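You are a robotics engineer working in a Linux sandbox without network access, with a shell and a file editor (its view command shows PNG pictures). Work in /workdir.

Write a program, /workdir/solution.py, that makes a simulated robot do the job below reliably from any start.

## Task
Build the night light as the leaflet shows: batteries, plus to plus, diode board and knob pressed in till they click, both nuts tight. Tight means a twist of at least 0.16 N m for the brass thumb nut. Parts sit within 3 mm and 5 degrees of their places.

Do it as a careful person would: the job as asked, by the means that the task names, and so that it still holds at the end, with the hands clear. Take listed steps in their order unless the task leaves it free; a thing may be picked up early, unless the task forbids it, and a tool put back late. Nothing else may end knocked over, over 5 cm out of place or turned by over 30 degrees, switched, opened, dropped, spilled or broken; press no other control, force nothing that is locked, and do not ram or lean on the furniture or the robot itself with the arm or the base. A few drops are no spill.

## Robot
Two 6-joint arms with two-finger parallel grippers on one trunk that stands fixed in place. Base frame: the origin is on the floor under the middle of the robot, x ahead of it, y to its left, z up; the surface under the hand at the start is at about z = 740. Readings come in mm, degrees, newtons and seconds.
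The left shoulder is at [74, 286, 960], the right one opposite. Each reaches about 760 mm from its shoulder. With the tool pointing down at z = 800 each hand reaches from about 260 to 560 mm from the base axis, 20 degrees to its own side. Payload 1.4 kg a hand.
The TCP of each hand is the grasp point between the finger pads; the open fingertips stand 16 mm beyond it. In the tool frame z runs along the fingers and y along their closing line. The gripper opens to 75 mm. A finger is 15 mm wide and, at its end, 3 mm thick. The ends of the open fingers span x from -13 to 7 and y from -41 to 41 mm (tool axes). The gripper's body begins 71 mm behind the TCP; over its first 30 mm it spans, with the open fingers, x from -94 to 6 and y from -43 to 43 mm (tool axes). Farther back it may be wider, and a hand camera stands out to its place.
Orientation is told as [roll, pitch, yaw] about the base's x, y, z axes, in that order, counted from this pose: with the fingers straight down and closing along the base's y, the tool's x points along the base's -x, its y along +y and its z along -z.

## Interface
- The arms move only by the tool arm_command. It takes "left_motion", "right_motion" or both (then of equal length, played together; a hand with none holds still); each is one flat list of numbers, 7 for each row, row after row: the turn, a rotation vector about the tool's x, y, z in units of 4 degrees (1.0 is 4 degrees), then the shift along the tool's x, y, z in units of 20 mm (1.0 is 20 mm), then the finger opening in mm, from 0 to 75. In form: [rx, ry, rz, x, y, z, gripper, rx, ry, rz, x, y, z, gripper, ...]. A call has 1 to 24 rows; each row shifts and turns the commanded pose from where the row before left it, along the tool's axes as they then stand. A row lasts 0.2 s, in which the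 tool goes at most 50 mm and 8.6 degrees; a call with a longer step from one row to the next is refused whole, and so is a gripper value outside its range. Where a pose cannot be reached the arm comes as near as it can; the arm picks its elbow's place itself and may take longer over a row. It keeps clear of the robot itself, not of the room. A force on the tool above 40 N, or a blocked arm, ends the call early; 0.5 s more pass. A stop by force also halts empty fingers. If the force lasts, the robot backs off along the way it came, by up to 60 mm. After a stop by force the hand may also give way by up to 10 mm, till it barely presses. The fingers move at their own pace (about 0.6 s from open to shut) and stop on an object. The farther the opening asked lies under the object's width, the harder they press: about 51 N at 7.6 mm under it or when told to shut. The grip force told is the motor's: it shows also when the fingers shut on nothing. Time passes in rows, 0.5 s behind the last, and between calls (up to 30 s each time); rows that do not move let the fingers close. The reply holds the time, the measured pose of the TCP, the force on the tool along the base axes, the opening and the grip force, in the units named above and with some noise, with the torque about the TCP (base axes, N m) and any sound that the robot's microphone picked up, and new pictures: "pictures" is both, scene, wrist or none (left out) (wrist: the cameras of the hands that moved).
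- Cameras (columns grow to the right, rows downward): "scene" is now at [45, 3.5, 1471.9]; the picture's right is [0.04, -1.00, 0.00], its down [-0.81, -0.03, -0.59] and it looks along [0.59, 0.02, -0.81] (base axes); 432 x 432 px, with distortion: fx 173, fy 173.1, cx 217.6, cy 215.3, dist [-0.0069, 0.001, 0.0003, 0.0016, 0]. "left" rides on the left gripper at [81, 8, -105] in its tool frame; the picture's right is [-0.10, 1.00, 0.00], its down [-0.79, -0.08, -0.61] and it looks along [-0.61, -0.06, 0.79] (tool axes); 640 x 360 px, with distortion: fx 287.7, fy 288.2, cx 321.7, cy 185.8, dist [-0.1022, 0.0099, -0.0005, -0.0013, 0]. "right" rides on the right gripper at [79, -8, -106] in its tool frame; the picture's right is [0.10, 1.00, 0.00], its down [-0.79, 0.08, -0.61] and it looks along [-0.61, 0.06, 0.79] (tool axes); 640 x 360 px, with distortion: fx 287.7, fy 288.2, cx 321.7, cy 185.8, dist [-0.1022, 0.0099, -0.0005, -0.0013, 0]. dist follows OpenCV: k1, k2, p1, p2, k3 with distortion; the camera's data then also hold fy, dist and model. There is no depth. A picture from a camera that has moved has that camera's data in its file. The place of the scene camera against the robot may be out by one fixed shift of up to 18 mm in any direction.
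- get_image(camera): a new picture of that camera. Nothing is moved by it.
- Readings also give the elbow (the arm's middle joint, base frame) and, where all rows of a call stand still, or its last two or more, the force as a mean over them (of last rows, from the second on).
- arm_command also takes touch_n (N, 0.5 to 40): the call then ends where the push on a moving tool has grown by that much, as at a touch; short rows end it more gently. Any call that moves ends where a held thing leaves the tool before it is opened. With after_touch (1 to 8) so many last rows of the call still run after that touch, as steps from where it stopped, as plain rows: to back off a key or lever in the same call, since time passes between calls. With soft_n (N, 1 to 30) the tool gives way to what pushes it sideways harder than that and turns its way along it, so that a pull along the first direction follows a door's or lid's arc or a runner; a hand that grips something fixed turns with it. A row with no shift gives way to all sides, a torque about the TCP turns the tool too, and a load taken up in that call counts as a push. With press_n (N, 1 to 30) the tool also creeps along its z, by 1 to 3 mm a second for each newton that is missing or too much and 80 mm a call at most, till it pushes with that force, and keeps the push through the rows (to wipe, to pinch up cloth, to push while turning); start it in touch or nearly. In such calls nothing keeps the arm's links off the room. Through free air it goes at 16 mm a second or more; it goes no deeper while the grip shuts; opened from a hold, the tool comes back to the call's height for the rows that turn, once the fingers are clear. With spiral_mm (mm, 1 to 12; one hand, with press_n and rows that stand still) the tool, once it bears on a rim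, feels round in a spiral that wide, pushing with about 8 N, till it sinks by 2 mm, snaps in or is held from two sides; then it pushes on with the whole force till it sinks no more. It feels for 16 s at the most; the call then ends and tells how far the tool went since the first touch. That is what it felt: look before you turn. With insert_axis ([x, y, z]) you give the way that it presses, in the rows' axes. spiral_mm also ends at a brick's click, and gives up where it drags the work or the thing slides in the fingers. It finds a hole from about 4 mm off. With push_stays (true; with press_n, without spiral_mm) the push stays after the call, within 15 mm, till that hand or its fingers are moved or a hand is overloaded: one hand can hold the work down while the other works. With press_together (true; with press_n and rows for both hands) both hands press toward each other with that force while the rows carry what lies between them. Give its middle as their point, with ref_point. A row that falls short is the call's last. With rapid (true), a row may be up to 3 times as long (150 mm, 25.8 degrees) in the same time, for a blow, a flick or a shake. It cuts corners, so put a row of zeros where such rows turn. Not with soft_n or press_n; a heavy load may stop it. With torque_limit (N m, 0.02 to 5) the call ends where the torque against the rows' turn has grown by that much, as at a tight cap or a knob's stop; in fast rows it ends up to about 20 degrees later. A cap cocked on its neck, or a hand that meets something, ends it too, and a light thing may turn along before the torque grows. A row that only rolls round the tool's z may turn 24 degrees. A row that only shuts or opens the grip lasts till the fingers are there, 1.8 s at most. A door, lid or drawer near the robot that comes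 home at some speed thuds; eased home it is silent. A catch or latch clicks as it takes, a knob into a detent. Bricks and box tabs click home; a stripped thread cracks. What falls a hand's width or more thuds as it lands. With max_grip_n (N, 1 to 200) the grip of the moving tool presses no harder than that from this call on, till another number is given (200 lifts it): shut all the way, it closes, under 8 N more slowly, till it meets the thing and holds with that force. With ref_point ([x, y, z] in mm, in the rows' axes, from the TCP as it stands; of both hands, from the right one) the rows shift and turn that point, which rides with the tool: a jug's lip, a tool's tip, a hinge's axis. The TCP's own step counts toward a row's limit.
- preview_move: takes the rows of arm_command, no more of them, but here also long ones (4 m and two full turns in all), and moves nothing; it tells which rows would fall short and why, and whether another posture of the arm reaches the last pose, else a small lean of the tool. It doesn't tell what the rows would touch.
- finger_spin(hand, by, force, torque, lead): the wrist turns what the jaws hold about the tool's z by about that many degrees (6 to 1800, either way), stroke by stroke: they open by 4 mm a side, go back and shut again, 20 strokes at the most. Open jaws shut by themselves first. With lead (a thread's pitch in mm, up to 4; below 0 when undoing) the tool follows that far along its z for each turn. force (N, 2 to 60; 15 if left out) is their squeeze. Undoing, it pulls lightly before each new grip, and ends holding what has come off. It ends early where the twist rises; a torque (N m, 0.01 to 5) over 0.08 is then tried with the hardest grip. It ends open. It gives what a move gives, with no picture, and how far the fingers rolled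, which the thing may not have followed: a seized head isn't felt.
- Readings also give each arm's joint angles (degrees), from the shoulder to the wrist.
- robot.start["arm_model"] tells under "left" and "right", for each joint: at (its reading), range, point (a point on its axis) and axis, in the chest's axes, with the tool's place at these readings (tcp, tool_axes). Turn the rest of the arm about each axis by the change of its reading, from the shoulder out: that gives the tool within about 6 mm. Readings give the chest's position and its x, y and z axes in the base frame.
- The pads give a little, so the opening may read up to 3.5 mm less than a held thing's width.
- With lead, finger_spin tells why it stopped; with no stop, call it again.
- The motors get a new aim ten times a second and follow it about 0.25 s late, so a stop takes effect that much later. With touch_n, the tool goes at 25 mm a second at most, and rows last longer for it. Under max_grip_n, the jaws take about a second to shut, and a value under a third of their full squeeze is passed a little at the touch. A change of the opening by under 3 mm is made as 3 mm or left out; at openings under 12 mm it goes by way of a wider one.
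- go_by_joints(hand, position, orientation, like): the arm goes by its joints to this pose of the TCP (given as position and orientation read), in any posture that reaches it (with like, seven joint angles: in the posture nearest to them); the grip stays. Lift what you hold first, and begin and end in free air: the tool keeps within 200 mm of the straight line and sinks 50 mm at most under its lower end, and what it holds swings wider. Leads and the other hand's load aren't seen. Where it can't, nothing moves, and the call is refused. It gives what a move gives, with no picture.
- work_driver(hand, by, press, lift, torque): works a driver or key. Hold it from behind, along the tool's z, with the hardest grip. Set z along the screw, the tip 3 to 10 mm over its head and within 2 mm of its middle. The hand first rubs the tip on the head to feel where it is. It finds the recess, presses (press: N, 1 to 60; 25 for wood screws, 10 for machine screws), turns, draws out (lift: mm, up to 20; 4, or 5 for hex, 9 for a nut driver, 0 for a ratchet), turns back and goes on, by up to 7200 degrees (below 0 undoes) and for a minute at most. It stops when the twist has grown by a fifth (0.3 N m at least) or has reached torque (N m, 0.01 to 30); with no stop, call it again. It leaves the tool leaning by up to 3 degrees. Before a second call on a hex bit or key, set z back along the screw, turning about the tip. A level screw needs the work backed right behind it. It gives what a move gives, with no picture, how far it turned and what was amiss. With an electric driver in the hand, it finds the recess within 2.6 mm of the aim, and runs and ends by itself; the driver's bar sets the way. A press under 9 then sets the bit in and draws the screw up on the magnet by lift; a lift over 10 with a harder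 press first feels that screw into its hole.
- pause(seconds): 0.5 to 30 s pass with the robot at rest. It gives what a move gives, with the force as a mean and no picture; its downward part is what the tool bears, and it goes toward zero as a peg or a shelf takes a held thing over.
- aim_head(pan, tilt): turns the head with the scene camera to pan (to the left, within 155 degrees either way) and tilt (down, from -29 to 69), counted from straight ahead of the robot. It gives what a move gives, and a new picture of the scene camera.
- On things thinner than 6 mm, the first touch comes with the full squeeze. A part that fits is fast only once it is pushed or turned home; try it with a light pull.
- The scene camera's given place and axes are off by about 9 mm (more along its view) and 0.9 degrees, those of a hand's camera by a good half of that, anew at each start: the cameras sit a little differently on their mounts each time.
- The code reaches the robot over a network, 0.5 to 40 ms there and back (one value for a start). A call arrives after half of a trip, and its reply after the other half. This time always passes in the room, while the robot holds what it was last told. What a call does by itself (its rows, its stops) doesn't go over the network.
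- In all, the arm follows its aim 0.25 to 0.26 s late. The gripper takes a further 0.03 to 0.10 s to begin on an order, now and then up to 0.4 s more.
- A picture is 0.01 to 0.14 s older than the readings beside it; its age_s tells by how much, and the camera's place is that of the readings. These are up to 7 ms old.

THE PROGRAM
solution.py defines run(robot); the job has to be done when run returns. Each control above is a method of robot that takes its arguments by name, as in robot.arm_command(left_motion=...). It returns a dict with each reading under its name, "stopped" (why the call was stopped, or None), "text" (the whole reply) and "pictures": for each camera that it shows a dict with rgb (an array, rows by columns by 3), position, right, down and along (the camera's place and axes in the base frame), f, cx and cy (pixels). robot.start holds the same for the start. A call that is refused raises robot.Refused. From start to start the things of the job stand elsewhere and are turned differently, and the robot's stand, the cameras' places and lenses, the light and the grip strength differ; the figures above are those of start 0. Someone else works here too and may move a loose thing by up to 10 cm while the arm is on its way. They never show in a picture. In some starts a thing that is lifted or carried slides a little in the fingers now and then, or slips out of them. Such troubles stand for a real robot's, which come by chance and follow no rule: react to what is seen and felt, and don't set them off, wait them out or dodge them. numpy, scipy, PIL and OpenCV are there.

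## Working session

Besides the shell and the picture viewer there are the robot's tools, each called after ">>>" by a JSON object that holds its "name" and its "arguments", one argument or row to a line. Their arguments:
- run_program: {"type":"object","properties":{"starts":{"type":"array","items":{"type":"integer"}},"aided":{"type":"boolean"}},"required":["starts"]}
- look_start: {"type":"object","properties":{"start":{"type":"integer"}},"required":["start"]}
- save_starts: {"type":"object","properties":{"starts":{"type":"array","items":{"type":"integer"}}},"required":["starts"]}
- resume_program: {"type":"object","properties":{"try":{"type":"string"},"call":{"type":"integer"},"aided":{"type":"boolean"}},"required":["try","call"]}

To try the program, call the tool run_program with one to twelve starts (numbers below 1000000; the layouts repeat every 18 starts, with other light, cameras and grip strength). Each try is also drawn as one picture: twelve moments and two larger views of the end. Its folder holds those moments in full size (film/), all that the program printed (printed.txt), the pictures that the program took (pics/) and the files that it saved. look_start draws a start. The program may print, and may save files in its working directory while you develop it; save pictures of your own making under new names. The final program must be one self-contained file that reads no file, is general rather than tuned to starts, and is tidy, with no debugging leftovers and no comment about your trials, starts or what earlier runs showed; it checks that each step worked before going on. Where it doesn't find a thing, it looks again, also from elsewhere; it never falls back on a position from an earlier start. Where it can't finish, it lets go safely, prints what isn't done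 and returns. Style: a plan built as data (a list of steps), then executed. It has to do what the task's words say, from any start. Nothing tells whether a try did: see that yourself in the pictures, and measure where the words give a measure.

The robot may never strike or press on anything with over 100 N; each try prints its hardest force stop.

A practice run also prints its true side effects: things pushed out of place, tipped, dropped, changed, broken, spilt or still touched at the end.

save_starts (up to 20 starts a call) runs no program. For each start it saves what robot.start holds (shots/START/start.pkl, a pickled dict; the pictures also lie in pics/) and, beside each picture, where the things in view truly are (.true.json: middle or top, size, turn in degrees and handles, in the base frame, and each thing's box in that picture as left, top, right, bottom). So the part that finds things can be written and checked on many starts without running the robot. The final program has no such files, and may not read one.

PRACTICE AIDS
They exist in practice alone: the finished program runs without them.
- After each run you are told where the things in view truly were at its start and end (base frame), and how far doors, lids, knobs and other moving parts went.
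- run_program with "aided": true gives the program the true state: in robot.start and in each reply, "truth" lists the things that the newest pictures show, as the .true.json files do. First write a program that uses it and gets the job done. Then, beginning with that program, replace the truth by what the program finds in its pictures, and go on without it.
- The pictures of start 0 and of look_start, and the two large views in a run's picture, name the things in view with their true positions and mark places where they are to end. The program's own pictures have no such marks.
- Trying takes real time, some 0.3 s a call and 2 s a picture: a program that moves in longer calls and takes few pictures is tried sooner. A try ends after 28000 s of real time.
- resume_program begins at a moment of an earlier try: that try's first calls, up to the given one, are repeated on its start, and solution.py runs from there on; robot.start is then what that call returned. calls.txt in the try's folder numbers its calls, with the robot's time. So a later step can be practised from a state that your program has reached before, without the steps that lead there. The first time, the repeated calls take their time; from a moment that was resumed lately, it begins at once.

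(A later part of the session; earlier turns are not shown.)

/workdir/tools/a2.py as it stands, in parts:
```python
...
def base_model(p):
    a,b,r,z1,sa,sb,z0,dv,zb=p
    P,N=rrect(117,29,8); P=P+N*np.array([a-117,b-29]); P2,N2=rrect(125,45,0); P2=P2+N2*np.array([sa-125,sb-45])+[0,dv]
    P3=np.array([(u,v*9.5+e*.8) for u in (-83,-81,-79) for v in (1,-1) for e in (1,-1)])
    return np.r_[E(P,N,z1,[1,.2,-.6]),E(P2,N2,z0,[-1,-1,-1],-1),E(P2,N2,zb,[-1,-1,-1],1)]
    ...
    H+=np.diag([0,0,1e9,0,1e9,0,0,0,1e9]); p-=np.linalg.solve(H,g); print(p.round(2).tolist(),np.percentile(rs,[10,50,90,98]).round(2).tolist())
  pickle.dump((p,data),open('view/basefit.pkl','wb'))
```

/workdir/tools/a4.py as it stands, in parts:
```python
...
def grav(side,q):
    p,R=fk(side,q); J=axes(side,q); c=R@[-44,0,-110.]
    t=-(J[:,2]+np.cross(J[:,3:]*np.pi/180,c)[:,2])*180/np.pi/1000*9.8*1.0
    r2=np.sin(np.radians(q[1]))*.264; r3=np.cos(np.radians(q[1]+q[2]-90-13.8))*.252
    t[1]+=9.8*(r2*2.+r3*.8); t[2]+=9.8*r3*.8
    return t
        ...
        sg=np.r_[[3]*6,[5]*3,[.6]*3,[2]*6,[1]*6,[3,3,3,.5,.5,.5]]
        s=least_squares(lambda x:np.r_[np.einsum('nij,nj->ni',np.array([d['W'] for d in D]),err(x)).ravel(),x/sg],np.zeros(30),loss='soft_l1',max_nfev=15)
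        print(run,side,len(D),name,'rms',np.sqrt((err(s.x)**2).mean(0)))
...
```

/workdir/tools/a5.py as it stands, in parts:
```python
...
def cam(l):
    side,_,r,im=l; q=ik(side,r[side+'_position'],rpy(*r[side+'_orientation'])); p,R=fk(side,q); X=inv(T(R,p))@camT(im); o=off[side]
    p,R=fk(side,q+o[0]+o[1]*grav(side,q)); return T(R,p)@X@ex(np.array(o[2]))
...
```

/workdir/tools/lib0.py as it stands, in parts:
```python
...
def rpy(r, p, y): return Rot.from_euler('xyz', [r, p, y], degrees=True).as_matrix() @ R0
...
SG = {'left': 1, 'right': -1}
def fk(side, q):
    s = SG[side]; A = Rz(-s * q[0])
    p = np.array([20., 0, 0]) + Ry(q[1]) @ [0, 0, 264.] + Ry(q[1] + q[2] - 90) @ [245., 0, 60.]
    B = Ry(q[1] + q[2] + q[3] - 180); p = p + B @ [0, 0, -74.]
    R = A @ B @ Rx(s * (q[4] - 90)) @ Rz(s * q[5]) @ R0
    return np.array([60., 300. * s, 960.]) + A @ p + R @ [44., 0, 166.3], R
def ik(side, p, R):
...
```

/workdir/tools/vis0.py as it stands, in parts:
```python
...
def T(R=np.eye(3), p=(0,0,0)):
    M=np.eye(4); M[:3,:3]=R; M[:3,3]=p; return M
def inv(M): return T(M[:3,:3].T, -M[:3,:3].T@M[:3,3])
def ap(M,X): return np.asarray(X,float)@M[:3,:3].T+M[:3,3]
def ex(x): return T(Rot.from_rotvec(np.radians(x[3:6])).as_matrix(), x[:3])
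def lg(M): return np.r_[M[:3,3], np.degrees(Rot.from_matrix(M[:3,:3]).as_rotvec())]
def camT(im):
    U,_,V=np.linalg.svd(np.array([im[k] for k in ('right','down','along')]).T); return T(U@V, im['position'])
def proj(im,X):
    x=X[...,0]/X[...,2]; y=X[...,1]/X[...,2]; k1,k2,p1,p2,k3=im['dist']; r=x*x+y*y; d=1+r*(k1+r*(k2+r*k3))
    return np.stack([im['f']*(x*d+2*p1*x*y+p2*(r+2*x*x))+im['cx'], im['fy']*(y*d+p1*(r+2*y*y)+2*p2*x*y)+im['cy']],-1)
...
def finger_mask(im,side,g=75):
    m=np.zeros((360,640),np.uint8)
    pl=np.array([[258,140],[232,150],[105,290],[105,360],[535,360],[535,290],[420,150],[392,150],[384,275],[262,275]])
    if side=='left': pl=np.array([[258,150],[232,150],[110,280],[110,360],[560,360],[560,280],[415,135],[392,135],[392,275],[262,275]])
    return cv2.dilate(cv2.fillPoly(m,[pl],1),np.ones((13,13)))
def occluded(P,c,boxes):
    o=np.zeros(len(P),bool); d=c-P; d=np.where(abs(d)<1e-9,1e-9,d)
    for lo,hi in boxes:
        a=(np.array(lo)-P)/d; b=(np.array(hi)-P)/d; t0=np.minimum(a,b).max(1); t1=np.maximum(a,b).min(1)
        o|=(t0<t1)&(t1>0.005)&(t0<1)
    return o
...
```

View /workdir/view/a.png

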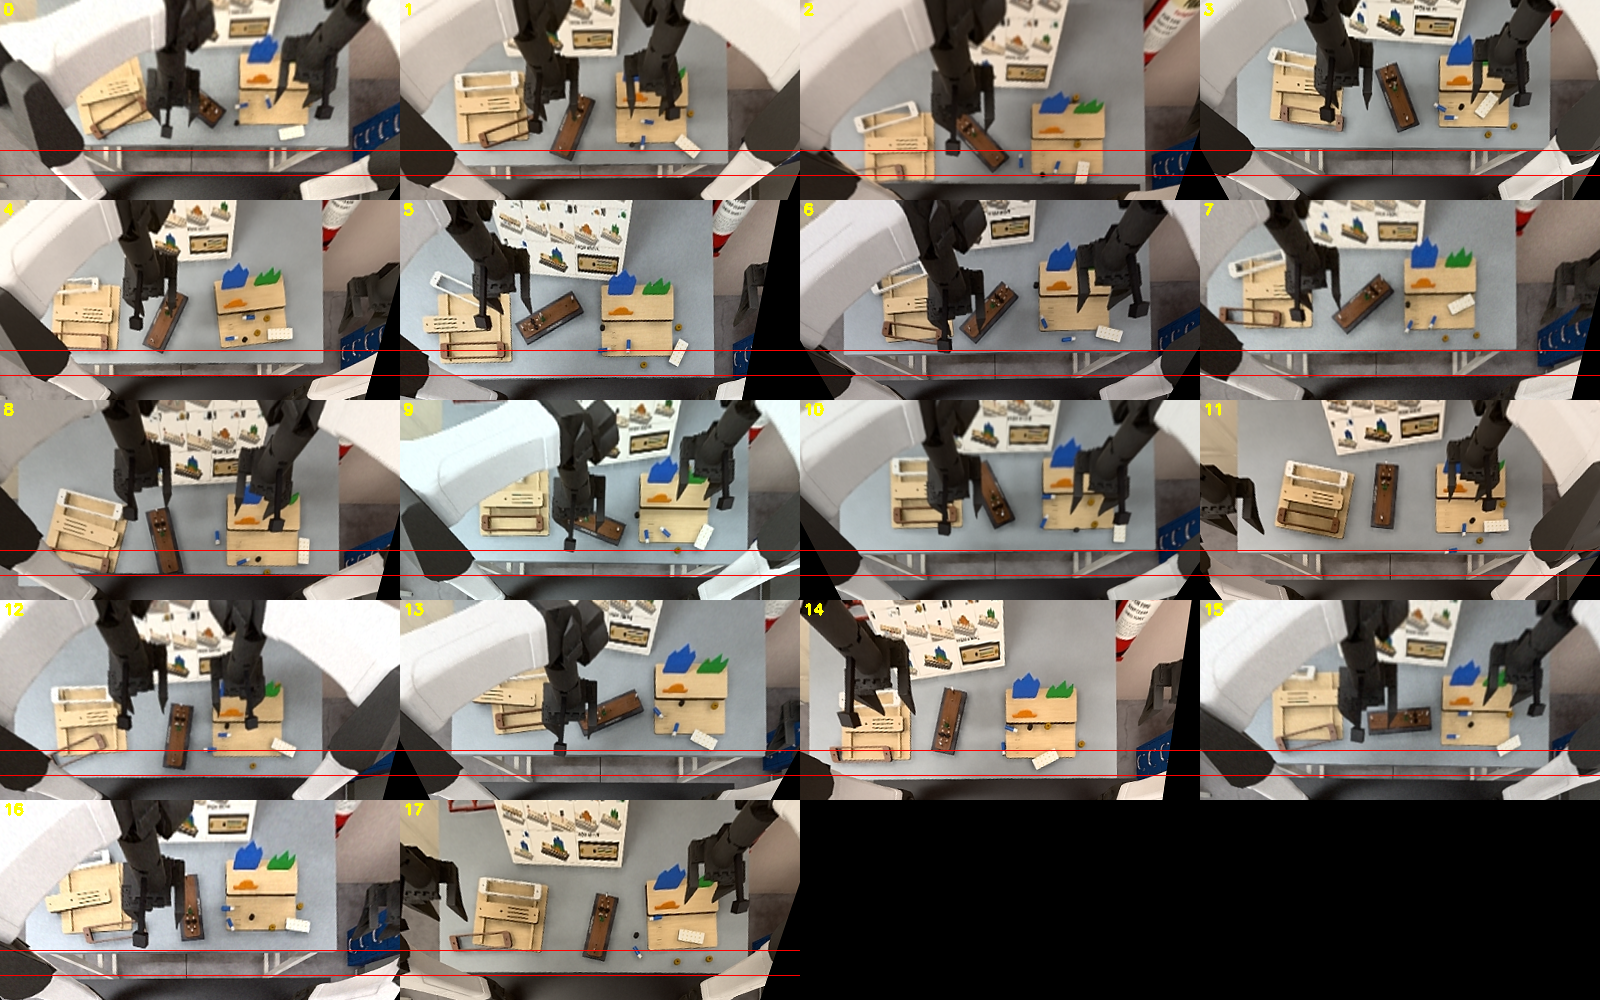

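```bash
cd /workdir
cat > tools/a9.py <<'EOF'
from a5 import *
from a2 import base_model, boxes
np.set_printoptions(precision=2)
p,data=pickle.load(open('view/basefit.pkl','rb'))
def ridge(im,Tco,pts,dirs,mask,w,L=2.):
    uv=proj(im,ap(Tco,pts)); t=proj(im,ap(Tco,pts+dirs*.1))-uv; n=np.c_[t[:,1],-t[:,0]]; n/=np.linalg.norm(n,axis=1)[:,None]
    ok=(uv>5).all(1)&(uv<[635,355]).all(1); u=uv[ok].astype(int); ok[ok]=mask[u[:,1],u[:,0]]==0
    f=cv2.GaussianBlur(im['rgb'].astype(np.float32)@np.float32(w),(0,0),.9); ts=np.arange(-4,4.1,.5); G=(uv[:,None]+n[:,None]*ts[None,:,None]).astype(np.float32)
    s=cv2.remap(f,G[...,0],G[...,1],cv2.INTER_CUBIC); s=2*s[:,3:-3]-s[:,:-6]-s[:,6:]; ts=ts[3:-3]
    k=s[:,1:-1].argmax(1)+1; r=np.arange(len(k)); a,b,c=s[r,k-1],s[r,k],s[r,k+1]; t=ts[k]+.25*(a-c)/np.minimum(a-2*b+c,-1e-6); ok&=(b>12)&(b>=a)&(b>=c)
    return ok,uv+n*t[:,None],n
def marks(g):
    um,vm,up,vp,v0,uc,ud,zc=g; P=[];D=[]
    for s in (1,-1):
        for e in (-2,0,2): P.append((um+e,s*v0+vm,0)); D.append((1,0,0))
        for e in (-2.4,2.4): P+=[(up+e,s*v0+vp,0),(up,s*v0+vp+e,0)]; D+=[(1,0,0),(0,1,0)]
        for e in (-2,0,2): P+=[(uc,s*v0+e,zc),(ud,s*v0+e,zc)]; D+=[(0,1,0)]*2
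    return np.array(P,float),np.array(D,float)
g=np.array([-79,0,-45,.5,11.5,-89,-35,14.])
def pts(pg):
    P,D=marks(pg[9:]); return np.r_[base_model(pg[:9])[:,:3],P+[0,0,pg[3]]]
pg=np.r_[p,g]; nb=len(base_model(p))
for d in data:
    im=d['im']; P,D=marks(g); P=P+[0,0,p[3]]; ok,uv,n=ridge(im,d['T'],P,D,finger_mask(im,d['side']),[0,.4,.6])
    ok&=~occluded(P,inv(d['T'])[:3,3],[((-31,-7,14),(-17,7,28)),((-28,-4,14),(-20,4,56)),((-107,-3,14),(-101,3,52)),((-66,-22,14),(-58,22,27))])
    i,u,m,r=d['o']; d['i']=np.r_[i,nb+np.nonzero(ok)[0]]; d['uv']=np.r_[u,uv[ok]]; d['n']=np.r_[m,n[ok]]
    side=d['side']; d['qm']=ik(side,d['r'][side+'_position'],rpy(*d['r'][side+'_orientation'])); d['g']=grav(side,d['qm']); d['s']=np.clip(d['q']-d['qm'],-.5,.5)*2
good=[d for d in data if len(d['i'])>200 and np.median(abs(d['o'][3]))<.15]
def ki(im,k): return dict(im,f=im['f']*(1+k[0]/100),fy=im['fy']*(1+k[0]/100),cx=im['cx']+k[1],cy=im['cy']+k[2],dist=im['dist']+[k[3]/100,0,0,0,0])
cams=[(r,s) for r in ('2','17','12') for s in SG]; K=np.zeros((6,4))
for rep in range(5):
    H=np.zeros((41,41)); G=np.zeros(41); PP=[pts(pg+e*1e-3) for e in np.eye(17)]; P0=pts(pg)
    for d in good:
        c=cams.index((d['run'],d['side'])); im=ki(d['im'],K[c]); f=lambda Tm,P,im:((proj(im,ap(Tm,P[d['i']]))-d['uv'])*d['n']).sum(1)
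        for it in range(3):
            r=f(d['T'],P0,im); J=np.array([(f(d['T']@ex(e*1e-3),P0,im)-r)/1e-3 for e in np.eye(6)]).T; w=1/(1+(r/.3)**2)/.09; A=J.T@(J*w[:,None]); d['T']=d['T']@ex(-np.linalg.solve(A,J.T@(w*r)))
        d['C']=np.linalg.inv(A); r=f(d['T'],P0,im); d['res']=r
        J2=np.zeros((len(r),41)); J2[:,:17]=np.array([(f(d['T'],P,im)-r)/1e-3 for P in PP]).T; J2[:,17+4*c:21+4*c]=np.array([(f(d['T'],P0,ki(im,e*1e-3))-r)/1e-3 for e in np.eye(4)]).T
        J2=J2-J@d['C']@(J.T@(J2*w[:,None])); H+=J2.T@(J2*w[:,None]); G+=J2.T@(w*r)
    H+=np.diag(np.r_[[0,0,1e9,0,1e9,0,0,0,1e9],np.zeros(8),np.full(24,1e9 if rep<2 or len(sys.argv)>1 else .1)]); x=np.linalg.solve(H,G); pg-=x[:17]; K-=x[17:].reshape(6,4)
    print(pg.round(2).tolist())
print(K); print(np.sqrt(np.diag(np.linalg.inv(H)))[17:21])
pickle.dump((pg,good),open('view/basefit2.pkl','wb'))
for run,side in cams:
    D=[d for d in good if d['run']==run and d['side']==side and np.sqrt(np.diag(d['C']))[3:].max()<.4]
    for d in D: d['W']=np.linalg.cholesky(np.linalg.inv(d['C']+np.diag([.1,.1,.1,.001,.001,.001]))).T
    pp,R=fk(side,D[0]['qm']); X=inv(T(R,pp))@camT(D[0]['im'])
    def err(x):
        o=[]
        for d in D:
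            pp,R=fk(side,d['qm']+x[:6]+x[12:18]*d['g']+x[18:24]*d['s']); o.append(lg(inv(d['T'])@inv(T(R,pp)@X@ex(x[6:12]))@d['B']@ex(x[24:30])))
        return np.array(o)
    sg=np.r_[[3]*6,[5]*3,[.6]*3,[2]*6,[1]*6,[.5,.5,3,.01,.01,.3]]
    s=least_squares(lambda x:np.r_[np.einsum('nij,nj->ni',np.array([d['W'] for d in D]),err(x)).ravel(),x/sg],np.zeros(30),loss='soft_l1',max_nfev=25); x=s.x
    print(run,side,len(D),'mad',np.median(abs(err(x)),0)*1.5,'rms',np.sqrt((err(x)**2).mean(0)),'\n   off',x[:6],'cam',x[6:12],'\n   sag',x[13:17],'bl',x[18:24],'B',x[24:27])
EOF
time python3 tools/a9.py
```

```text
[116.9, 29.09, 8.0, 14.53, 125.0, 45.25, 7.66, 0.11, -0.0, -283.03, -0.02, -44.96, 0.63, 11.5, -88.62, -34.93, 13.8]
[116.91, 29.08, 8.0, 14.53, 125.0, 45.25, 7.64, 0.11, -0.0, -265.27, -0.08, -44.95, 0.66, 11.51, -88.56, -34.91, 13.74]
[116.88, 29.06, 8.0, 14.53, 125.0, 45.24, 7.6, 0.12, -0.0, -191.73, -0.09, -44.91, 0.66, 11.5, -88.48, -34.87, 13.72]
[116.86, 29.06, 8.0, 14.57, 125.0, 45.24, 7.66, 0.11, -0.0, -141.65, -0.02, -44.9, 0.66, 11.51, -88.45, -34.86, 13.77]
[116.85, 29.05, 8.0, 14.57, 125.0, 45.24, 7.64, 0.11, -0.0, -118.32, -0.0, -44.89, 0.66, 11.51, -88.44, -34.85, 13.75]
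[[-0.1  -0.26 -0.25 -0.23]
 [-0.28 -1.04  0.58 -0.19]
 [-2.51  0.48 -5.07 -0.13]
 [-0.9  -1.58 -1.54 -0.06]
 [-1.35  0.26 -2.46 -0.04]
 [-1.01 -2.49 -2.   -0.02]]
[0.18 0.34 0.47 0.07]
2 left 35 mad [0.89 0.43 0.32 0.37 0.22 0.09] rms [0.73 0.55 0.36 0.36 0.19 0.09] 
   off [-0.35 -1.23  1.14 -0.33  0.83  2.62] cam [ 0.26 -3.02 -4.69 -0.49 -0.26 -0.35] 
   sag [ 0.08 -0.03  0.67 -0.81] bl [-0.2  -0.06 -0.01 -0.14 -0.15 -0.08] B [ 0.21 -1.45  5.39]
2 right 37 mad [0.81 0.33 0.45 0.23 0.18 0.09] rms [2.53 0.49 0.73 0.37 0.25 0.11] 
   off [ 0.26 -1.27  1.38 -3.52 -1.52 -4.21] cam [-2.61 -0.97 -1.07 -0.09 -0.5   0.57] 
   sag [0.07 0.05 0.42 0.77] bl [-0.21 -0.09 -0.06 -0.05 -0.12 -0.06] B [-4.35 -0.31  2.09]
17 left 38 mad [0.44 0.59 0.73 0.35 0.21 0.13] rms [0.9  0.63 0.69 0.36 0.2  0.15] 
   off [ 0.19 -1.15 -0.21 -0.83  1.08 -1.04] cam [-0.76 -2.4   9.39  0.83  0.23  0.27] 
   sag [0.05 0.35 0.35 0.71] bl [-0.22 -0.11 -0.06 -0.07 -0.07 -0.09] B [ 1.78 -0.25  2.59]
17 right 34 mad [0.87 0.69 0.54 0.23 0.18 0.1 ] rms [1.72 0.8  0.66 0.3  0.18 0.1 ] 
   off [ 0.77  0.26  0.07 -2.56  0.81 -0.7 ] cam [ 0.24  2.59  6.81 -0.02  0.83 -1.07] 
   sag [ 0.02  0.23 -0.02 -0.28] bl [-0.26 -0.07 -0.05 -0.09 -0.15 -0.11] B [-0.16  0.12  1.93]
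12 left 40 mad [0.45 0.7  0.37 0.36 0.22 0.08] rms [0.6  0.54 0.42 0.38 0.21 0.09] 
   off [ 1.31 -2.09  1.52 -3.49  1.59  0.95] cam [-0.36 -2.52 -5.44  0.77 -0.11 -0.6 ] 
   sag [0.13 0.04 1.12 1.43] bl [-0.19 -0.06 -0.06 -0.14 -0.1  -0.09] B [-3.8   1.47  0.02]
12 right 26 mad [0.92 0.65 0.53 0.25 0.13 0.14] rms [1.75 0.98 4.22 1.52 0.34 0.14] 
   off [ 1.02  0.08  0.26 -1.22  1.47 -1.77] cam [ 0.27 -2.1  13.14  0.77  0.04 -0.06] 
   sag [-0.01 -0.01  0.76  0.32] bl [-0.23 -0.04 -0.08 -0.08 -0.13 -0.11] B [-0.02  0.17  5.21]
real	0m21.676s
user	0m21.231s
sys	0m0.590s
```

```bash
cd /workdir; ls; ls tools runs; cat tools/lib0.py
```

```text
pics
runs
shots
solution.py
start0
tools
view
runs:
002_start1
003_start2
004_start2
005_start8
006_start12
006_start17
006_start2
007_start17
008_start17
009_start7
010_start7

tools:
a.py
a1.py
a2.py
a3.py
a4.py
a5.py
a6.py
a7.py
a8.py
a9.py
lib0.py
mont.py
vis0.py
import numpy as np, cv2, pickle, time
from scipy.spatial.transform import Rotation as Rot
np.set_printoptions(precision=1, suppress=True, linewidth=200)
R0 = np.diag([-1., 1., -1.])
def rpy(r, p, y): return Rot.from_euler('xyz', [r, p, y], degrees=True).as_matrix() @ R0
def to_rpy(R): return Rot.from_matrix(R @ R0.T).as_euler('xyz', degrees=True)
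class Arm:
    def __init__(s, robot, side):
        s.robot, s.side = robot, side
        s.take(robot.start); s.cp, s.cR = s.p.copy(), s.R.copy(); s.g = 75.
    def take(s, r):
        s.r = r
        s.p = np.array(r[s.side + '_position'], float); s.R = rpy(*r[s.side + '_orientation'])
    def rows(s, p, R, g=None, step=40., turn=8., hold=0):
        g = s.g if g is None else g
        rv = Rot.from_matrix(s.cR.T @ R).as_rotvec()
        n = max(1, int(np.ceil(max(np.linalg.norm(p - s.cp) / step, np.degrees(np.linalg.norm(rv)) / turn))))
        out = []; Rk = s.cR.copy(); d = (p - s.cp) / n
        for k in range(n):
            out.append(list(np.degrees(rv) / n / 4) + list(Rk.T @ d / 20) + [g])
            Rk = Rk @ Rot.from_rotvec(rv / n).as_matrix()
        out += [[0] * 6 + [g]] * hold
        s.cp, s.cR, s.g = np.array(p, float), R, g
        return out
    def go(s, p, R=None, g=None, step=40., turn=8., hold=0, **kw):
        rows = s.rows(np.array(p, float), s.cR if R is None else R, g, step, turn, hold)
        for i in range(0, len(rows), 24):
            r = s.robot.arm_command(**{s.side + '_motion': [float(x) for row in rows[i:i + 24] for x in row]}, **kw)
        s.take(r)
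        print(s.side, 'cmd', s.cp, to_rpy(s.cR), 'err', s.p - s.cp, np.degrees(Rot.from_matrix(s.R @ s.cR.T).as_rotvec()), 'F', r[s.side + '_ft_force'], r['stopped'])
        return r
def Rx(a): return Rot.from_euler('x', a, degrees=True).as_matrix()
def Ry(a): return Rot.from_euler('y', a, degrees=True).as_matrix()
def Rz(a): return Rot.from_euler('z', a, degrees=True).as_matrix()
SG = {'left': 1, 'right': -1}
def fk(side, q):
    s = SG[side]; A = Rz(-s * q[0])
    p = np.array([20., 0, 0]) + Ry(q[1]) @ [0, 0, 264.] + Ry(q[1] + q[2] - 90) @ [245., 0, 60.]
    B = Ry(q[1] + q[2] + q[3] - 180); p = p + B @ [0, 0, -74.]
    R = A @ B @ Rx(s * (q[4] - 90)) @ Rz(s * q[5]) @ R0
    return np.array([60., 300. * s, 960.]) + A @ p + R @ [44., 0, 166.3], R
def ik(side, p, R):
    s = SG[side]; w = np.array(p, float) - R @ [44., 0, 166.3] - [60., 300. * s, 960.]
    phi = np.degrees(np.arctan2(w[1], w[0])); A = Rz(phi)
    psi, a, b = Rot.from_matrix(A.T @ R @ R0).as_euler('YXZ', degrees=True)
    v = A.T @ w - Ry(psi) @ [0, 0, -74.] - [20., 0, 0]
    d = np.hypot(v[0], v[2]); l1, l2 = 264., np.hypot(245, 60)
    c = (d * d - l1 * l1 - l2 * l2) / (2 * l1 * l2)
    if abs(c) > 1: return None
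    e = np.arccos(c); q2 = np.degrees(np.arctan2(v[0], v[2]) - np.arctan2(l2 * np.sin(e), l1 + l2 * np.cos(e)))
    q3 = np.degrees(e) + np.degrees(np.arctan2(60, 245))
    return np.array([-s * phi, q2, q3, psi + 180 - q2 - q3, 90 + s * a, s * b])
def jq(r, side): return np.array(r[side + '_joint angles'])[[0, 1, 3, 4, 5, 6]]
def slim(r): return {k: v for k, v in r.items() if k not in ('pictures', 'text', 'arm_model')}
LO = np.array([-148, -20, 8, -85, 5, -115.]); HI = np.array([173, 115, 170, 85, 175, 115.])
class JArm:
    def __init__(s, robot, side, p, o):
        s.robot, s.side = robot, side
        s.r = robot.go_by_joints(hand=side, position=[float(x) for x in p], orientation=[float(x) for x in o])
        s.q = ik(side, p, rpy(*o)); s.g = 75.
        pic = robot.start['pictures'][side]; Rs = rpy(*robot.start[side + '_orientation'])
        s.cp = Rs.T @ (pic['position'] - robot.start[side + '_position']); s.cR = Rs.T @ np.array([pic[k] for k in ('right', 'down', 'along')]).T
    def rows(s, qs, g=None):
        out = []; p0, R0_ = fk(s.side, s.q); g = s.g if g is None else g
        for q in qs:
            p1, R1 = fk(s.side, q)
            out.append(list(np.degrees(Rot.from_matrix(R0_.T @ R1).as_rotvec()) / 4) + list(R0_.T @ (p1 - p0) / 20) + [g]); p0, R0_ = p1, R1
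        s.q = np.array(qs[-1]); s.g = g
        return out
    def play(s, qs, g=None, **kw):
        rows = s.rows(qs, g)
        for i in range(0, len(rows), 24):
            s.r = s.robot.arm_command(**{s.side + '_motion': [float(x) for row in rows[i:i + 24] for x in row]}, **kw)
        return s.r
    def path(s, q, step=35., turn=7.):
        n = 1
        while True:
            qs = [s.q + (q - s.q) * k / n for k in range(n + 1)]; P = [fk(s.side, x) for x in qs]
            if all(np.linalg.norm(a[0] - b[0]) < step and np.degrees(Rot.from_matrix(a[1].T @ b[1]).magnitude()) < turn for a, b in zip(P, P[1:])): return qs[1:], P
            n += 1
    def goq(s, q, g=None, hold=0, step=35., turn=7., **kw):
        return s.play(s.path(np.array(q), step, turn)[0] + [np.array(q)] * hold, g, **kw)
    def go(s, p, R, **kw): return s.goq(ik(s.side, p, R), **kw)
```

```bash
cd /workdir; cat tools/vis0.py; cat tools/mont.py; sed -n 1,80p tools/a4.py
```

```text
import sys; sys.path.insert(0,'/workdir/tools')
from lib0 import *
from scipy.optimize import least_squares
def T(R=np.eye(3), p=(0,0,0)):
    M=np.eye(4); M[:3,:3]=R; M[:3,3]=p; return M
def inv(M): return T(M[:3,:3].T, -M[:3,:3].T@M[:3,3])
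def ap(M,X): return np.asarray(X,float)@M[:3,:3].T+M[:3,3]
def ex(x): return T(Rot.from_rotvec(np.radians(x[3:6])).as_matrix(), x[:3])
def lg(M): return np.r_[M[:3,3], np.degrees(Rot.from_matrix(M[:3,:3]).as_rotvec())]
def camT(im):
    U,_,V=np.linalg.svd(np.array([im[k] for k in ('right','down','along')]).T); return T(U@V, im['position'])
def proj(im,X):
    x=X[...,0]/X[...,2]; y=X[...,1]/X[...,2]; k1,k2,p1,p2,k3=im['dist']; r=x*x+y*y; d=1+r*(k1+r*(k2+r*k3))
    return np.stack([im['f']*(x*d+2*p1*x*y+p2*(r+2*x*x))+im['cx'], im['fy']*(y*d+p1*(r+2*y*y)+2*p2*x*y)+im['cy']],-1)
def rays(im,uv):
    K=np.array([[im['f'],0,im['cx']],[0,im['fy'],im['cy']],[0,0,1]])
    n=cv2.undistortPointsIter(np.array(uv,float).reshape(-1,1,2),K,np.array(im['dist']),None,None,(3,30,1e-7)).reshape(-1,2)
    return np.c_[n,np.ones(len(n))]
def rect(im,Tco,z,xr,yr,s):
    xs=np.arange(xr[0],xr[1],1/s); ys=np.arange(yr[1],yr[0],-1/s); X,Y=np.meshgrid(xs,ys)
    uv=proj(im,ap(Tco,np.stack([X,Y,np.full_like(X,z)],-1))).astype(np.float32)
    return cv2.remap(im['rgb'],uv[...,0],uv[...,1],cv2.INTER_CUBIC)
def save(fn,rgb): cv2.imwrite(fn,np.ascontiguousarray(rgb[...,::-1]))
def grid(ims,cols):
    h=max(i.shape[0] for i in ims); w=max(i.shape[1] for i in ims); M=np.zeros(((len(ims)+cols-1)//cols*h,cols*w,3),np.uint8)
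    for k,i in enumerate(ims): M[(k//cols)*h:(k//cols)*h+i.shape[0],(k%cols)*w:(k%cols)*w+i.shape[1]]=i
    return M
def rrect(a,b,r,step=3.,c=(0,0)):
    """points and outward normals of a rounded rectangle with half sizes a,b"""
    P=[];N=[]
    for k,(n,h,l) in enumerate((((1,0),a,b),((0,1),b,a),((-1,0),a,b),((0,-1),b,a))):
        n=np.array(n,float); t=np.array([-n[1],n[0]]); m=max(1,int(round(2*(l-r)/step)))
        if l-r>.1:
            for s in (np.arange(m)+.5)/m*2-1: P.append(n*h+t*s*(l-r)); N.append(n)
        if r>0:
            for th in (np.arange(3)+.5)/3*np.pi/2:
                d=n*np.cos(th)+t*np.sin(th); P.append(n*(h-r)+t*(l-r)+d*r); N.append(d)
    return np.array(P)+c,np.array(N)
def E(P,N,z,w,side=0):
    n=len(P); return np.c_[P,np.full(n,z),N,np.zeros(n),-N[:,1],N[:,0],np.zeros(n),np.tile(np.array(w,float)/np.linalg.norm(w),(n,1)),np.full(n,side)]
def finger_mask(im,side,g=75):
    m=np.zeros((360,640),np.uint8)
    pl=np.array([[258,140],[232,150],[105,290],[105,360],[535,360],[535,290],[420,150],[392,150],[384,275],[262,275]])
    if side=='left': pl=np.array([[258,150],[232,150],[110,280],[110,360],[560,360],[560,280],[415,135],[392,135],[392,275],[262,275]])
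    return cv2.dilate(cv2.fillPoly(m,[pl],1),np.ones((13,13)))
def occluded(P,c,boxes):
    o=np.zeros(len(P),bool); d=c-P; d=np.where(abs(d)<1e-9,1e-9,d)
    for lo,hi in boxes:
        a=(np.array(lo)-P)/d; b=(np.array(hi)-P)/d; t0=np.minimum(a,b).max(1); t1=np.maximum(a,b).min(1)
        o|=(t0<t1)&(t1>0.005)&(t0<1)
    return o
def prep(im):
    if 'gx' not in im:
        f=cv2.GaussianBlur(im['rgb'].astype(np.float32),(0,0),.8)
        im['gx']=cv2.Sobel(f,cv2.CV_32F,1,0,ksize=3)/8; im['gy']=cv2.Sobel(f,cv2.CV_32F,0,1,ksize=3)/8
def visible(im,Tco,M,mask,boxes):
    c=inv(Tco)[:3,3]; v=c-M[:,:3]; v/=np.linalg.norm(v,axis=1)[:,None]; fac=(v*M[:,3:6]).sum(1)
    ok=(M[:,12]==0)|(M[:,12]*fac>np.where(M[:,12]>0,.12,0))
    X=ap(Tco,M[:,:3]); uv=proj(im,X); ok&=(X[:,2]>20)&(np.hypot(X[:,0],X[:,1])<1.7*X[:,2])&(uv[:,0]>4)&(uv[:,0]<635)&(uv[:,1]>4)&(uv[:,1]<355)
    ok&=~occluded(M[:,:3],c,boxes); u=uv[ok].round().astype(int); ok[ok]=mask[u[:,1],u[:,0]]==0
    t=proj(im,ap(Tco,M[:,:3]+M[:,6:9]*.1))-uv; n=np.c_[t[:,1],-t[:,0]]; n/=np.linalg.norm(n,axis=1)[:,None]+1e-12
    o=proj(im,ap(Tco,M[:,:3]+M[:,3:6]*.1))-uv; n*=np.sign((n*o).sum(1))[:,None]
    return ok,uv,n
def measure(im,Tco,M,mask,boxes,L):
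    prep(im); ok,uv,n=visible(im,Tco,M,mask,boxes); i=np.nonzero(ok)[0]
    if len(i)<5: return i[:0],uv[:0],n[:0],np.zeros(0)
    uv=uv[i]; n=n[i]; ts=np.arange(-L,L+.1,.5); G=(uv[:,None]+n[:,None]*ts[None,:,None]).astype(np.float32)
    g=cv2.remap(im['gx'],G[...,0],G[...,1],cv2.INTER_CUBIC)*n[:,None,:1]+cv2.remap(im['gy'],G[...,0],G[...,1],cv2.INTER_CUBIC)*n[:,None,1:]
    s=-(g*M[i,None,9:12]).sum(2); pk=(s[:,1:-1]>=s[:,:-2])&(s[:,1:-1]>s[:,2:])
    sc=np.where(pk,s[:,1:-1],0)*np.exp(-.5*(ts[1:-1]/L)**2); k=sc.argmax(1)+1; r=np.arange(len(i))
    a,b,c=s[r,k-1],s[r,k],s[r,k+1]; t=ts[k]+.25*(a-c)/np.minimum(a-2*b+c,-1e-6); good=sc.max(1)>1.5
    return i[good],(uv+n*t[:,None])[good],n[good],b[good]
def coarse(im,Tco,M,mask,boxes,R=24,A=6,st=2.):
    prep(im); ok,uv,n=visible(im,Tco,M,mask*0,[]); M=M[ok][::2]; n=n[ok][::2]
    gx=cv2.GaussianBlur(im['gx'],(0,0),1.2)*(1-mask[...,None]); gy=cv2.GaussianBlur(im['gy'],(0,0),1.2)*(1-mask[...,None])
    d=np.arange(-R,R+.1,st); dd=np.array([(x,y,0) for x in d for y in d]); best=(-1e9,)
    for a in np.arange(-A,A+.1,1.):
        uv=proj(im,ap(Tco,(M[:,:3]@Rz(a).T)[None]+dd[:,None])).astype(np.float32)
        g=cv2.remap(gx,uv[...,0],uv[...,1],cv2.INTER_LINEAR)*n[None,:,:1]+cv2.remap(gy,uv[...,0],uv[...,1],cv2.INTER_LINEAR)*n[None,:,1:]
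        s=np.clip(-(g*M[None,:,9:12]).sum(2),-2,6).sum(1); k=s.argmax()
        if s[k]>best[0]: best=(s[k],T(Rz(a),dd[k]))
    return Tco@best[1]
def fit(im,Tco,M,mask,boxes,Ls=(8,5,3,2),sig=(20,20,10,3,3,5)):
    x=np.zeros(6)
    for L in Ls:
        i,uv,n,s=measure(im,Tco@ex(x),M,mask,boxes,L)
        f=lambda x:((proj(im,ap(Tco@ex(x),M[i,:3]))-uv)*n).sum(1)
        for it in range(5):
            r=f(x); J=np.array([(f(x+e*1e-3)-r)/1e-3 for e in np.eye(6)]).T
            w=1/(1+(r/(L*.15+.1))**2)/.5**2; H=J.T@(J*w[:,None])+np.diag(1/np.array(sig)**2.)
            x=x-np.linalg.solve(H,J.T@(w*r)+x/np.array(sig)**2.)
    return Tco@ex(x),(i,uv,n,f(x)),np.linalg.inv(H)
import sys, cv2, numpy as np
# usage: mont.py out cols scale files...
out=sys.argv[1]; cols=int(sys.argv[2]); sc=float(sys.argv[3]); fs=sys.argv[4:]
ims=[]
for f in fs:
    crop=None
    if ':' in f:
        f,c=f.split(':'); crop=[int(x) for x in c.split(',')]
    im=cv2.imread(f)
    if crop: im=im[crop[1]:crop[3],crop[0]:crop[2]]
    im=cv2.resize(im,None,fx=sc,fy=sc,interpolation=cv2.INTER_CUBIC if sc>1 else cv2.INTER_AREA)
    p=f.split('/'); lab=(p[-3][:14]+'/' if len(p)>2 else '')+p[-1][:-4]
    cv2.putText(im,lab,(3,12),0,0.4,(0,0,0),3); cv2.putText(im,lab,(3,12),0,0.4,(0,255,255),1)
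    ims.append(im)
h=max(i.shape[0] for i in ims); w=max(i.shape[1] for i in ims)
rows=(len(ims)+cols-1)//cols
M=np.zeros((rows*h,cols*w,3),np.uint8)
for k,i in enumerate(ims): M[(k//cols)*h:(k//cols)*h+i.shape[0],(k%cols)*w:(k%cols)*w+i.shape[1]]=i
cv2.imwrite(out,M)
from vis0 import *
np.set_printoptions(precision=2)
p,data=pickle.load(open('view/basefit.pkl','rb'))
def axes(side,q):
    o=[]; p0,R0_=fk(side,q)
    for j in range(6):
        e=np.zeros(6); e[j]=.01; p1,R1=fk(side,q+e); o.append(np.r_[(p1-p0)/.01,np.degrees(Rot.from_matrix(R1@R0_.T).as_rotvec())/.01])
    return np.array(o)
def grav(side,q):
    p,R=fk(side,q); J=axes(side,q); c=R@[-44,0,-110.]
    t=-(J[:,2]+np.cross(J[:,3:]*np.pi/180,c)[:,2])*180/np.pi/1000*9.8*1.0
    r2=np.sin(np.radians(q[1]))*.264; r3=np.cos(np.radians(q[1]+q[2]-90-13.8))*.252
    t[1]+=9.8*(r2*2.+r3*.8); t[2]+=9.8*r3*.8
    return t
for run in ('2','17','12'):
  for side in SG:
    D=[d for d in data if d['run']==run and d['side']==side and len(d['o'][0])>200 and np.median(abs(d['o'][3]))<.15 and np.sqrt(np.diag(d['C']))[3:].max()<.5]
    for d in D:
        d['qm']=ik(side,d['r'][side+'_position'],rpy(*d['r'][side+'_orientation'])); d['g']=grav(side,d['qm']); pp,R=fk(side,d['qm']); d['X']=inv(T(R,pp))@camT(d['im'])
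        d['W']=np.linalg.cholesky(np.linalg.inv(d['C']*.25+np.diag([.1,.1,.1,.001,.001,.001]))).T; d['s']=np.clip(d['q']-d['qm'],-.5,.5)*2
    X=D[0]['X']
    for name,on in (('off',[1,0,0,0]),('off+sag',[1,1,0,0]),('off+sag+bl',[1,1,1,0]),('all',[1,1,1,1])):
        def err(x):
            o=[]
            for d in D:
                pp,R=fk(side,d['qm']+x[:6]+on[1]*x[12:18]*d['g']+on[2]*x[18:24]*d['s']); C=ex(x[24:30]*on[3])@T(R,pp)@X@ex(x[6:12])
                o.append(lg(inv(d['T'])@inv(C)@d['B']))
            return np.array(o)
        sg=np.r_[[3]*6,[5]*3,[.6]*3,[2]*6,[1]*6,[3,3,3,.5,.5,.5]]
        s=least_squares(lambda x:np.r_[np.einsum('nij,nj->ni',np.array([d['W'] for d in D]),err(x)).ravel(),x/sg],np.zeros(30),loss='soft_l1',max_nfev=15)
        print(run,side,len(D),name,'rms',np.sqrt((err(s.x)**2).mean(0)))
        if name=='off+sag+bl': x=s.x; print('    off',x[:6],'cam',x[6:12],'\n    sag',x[12:18],'bl',x[18:24])
```

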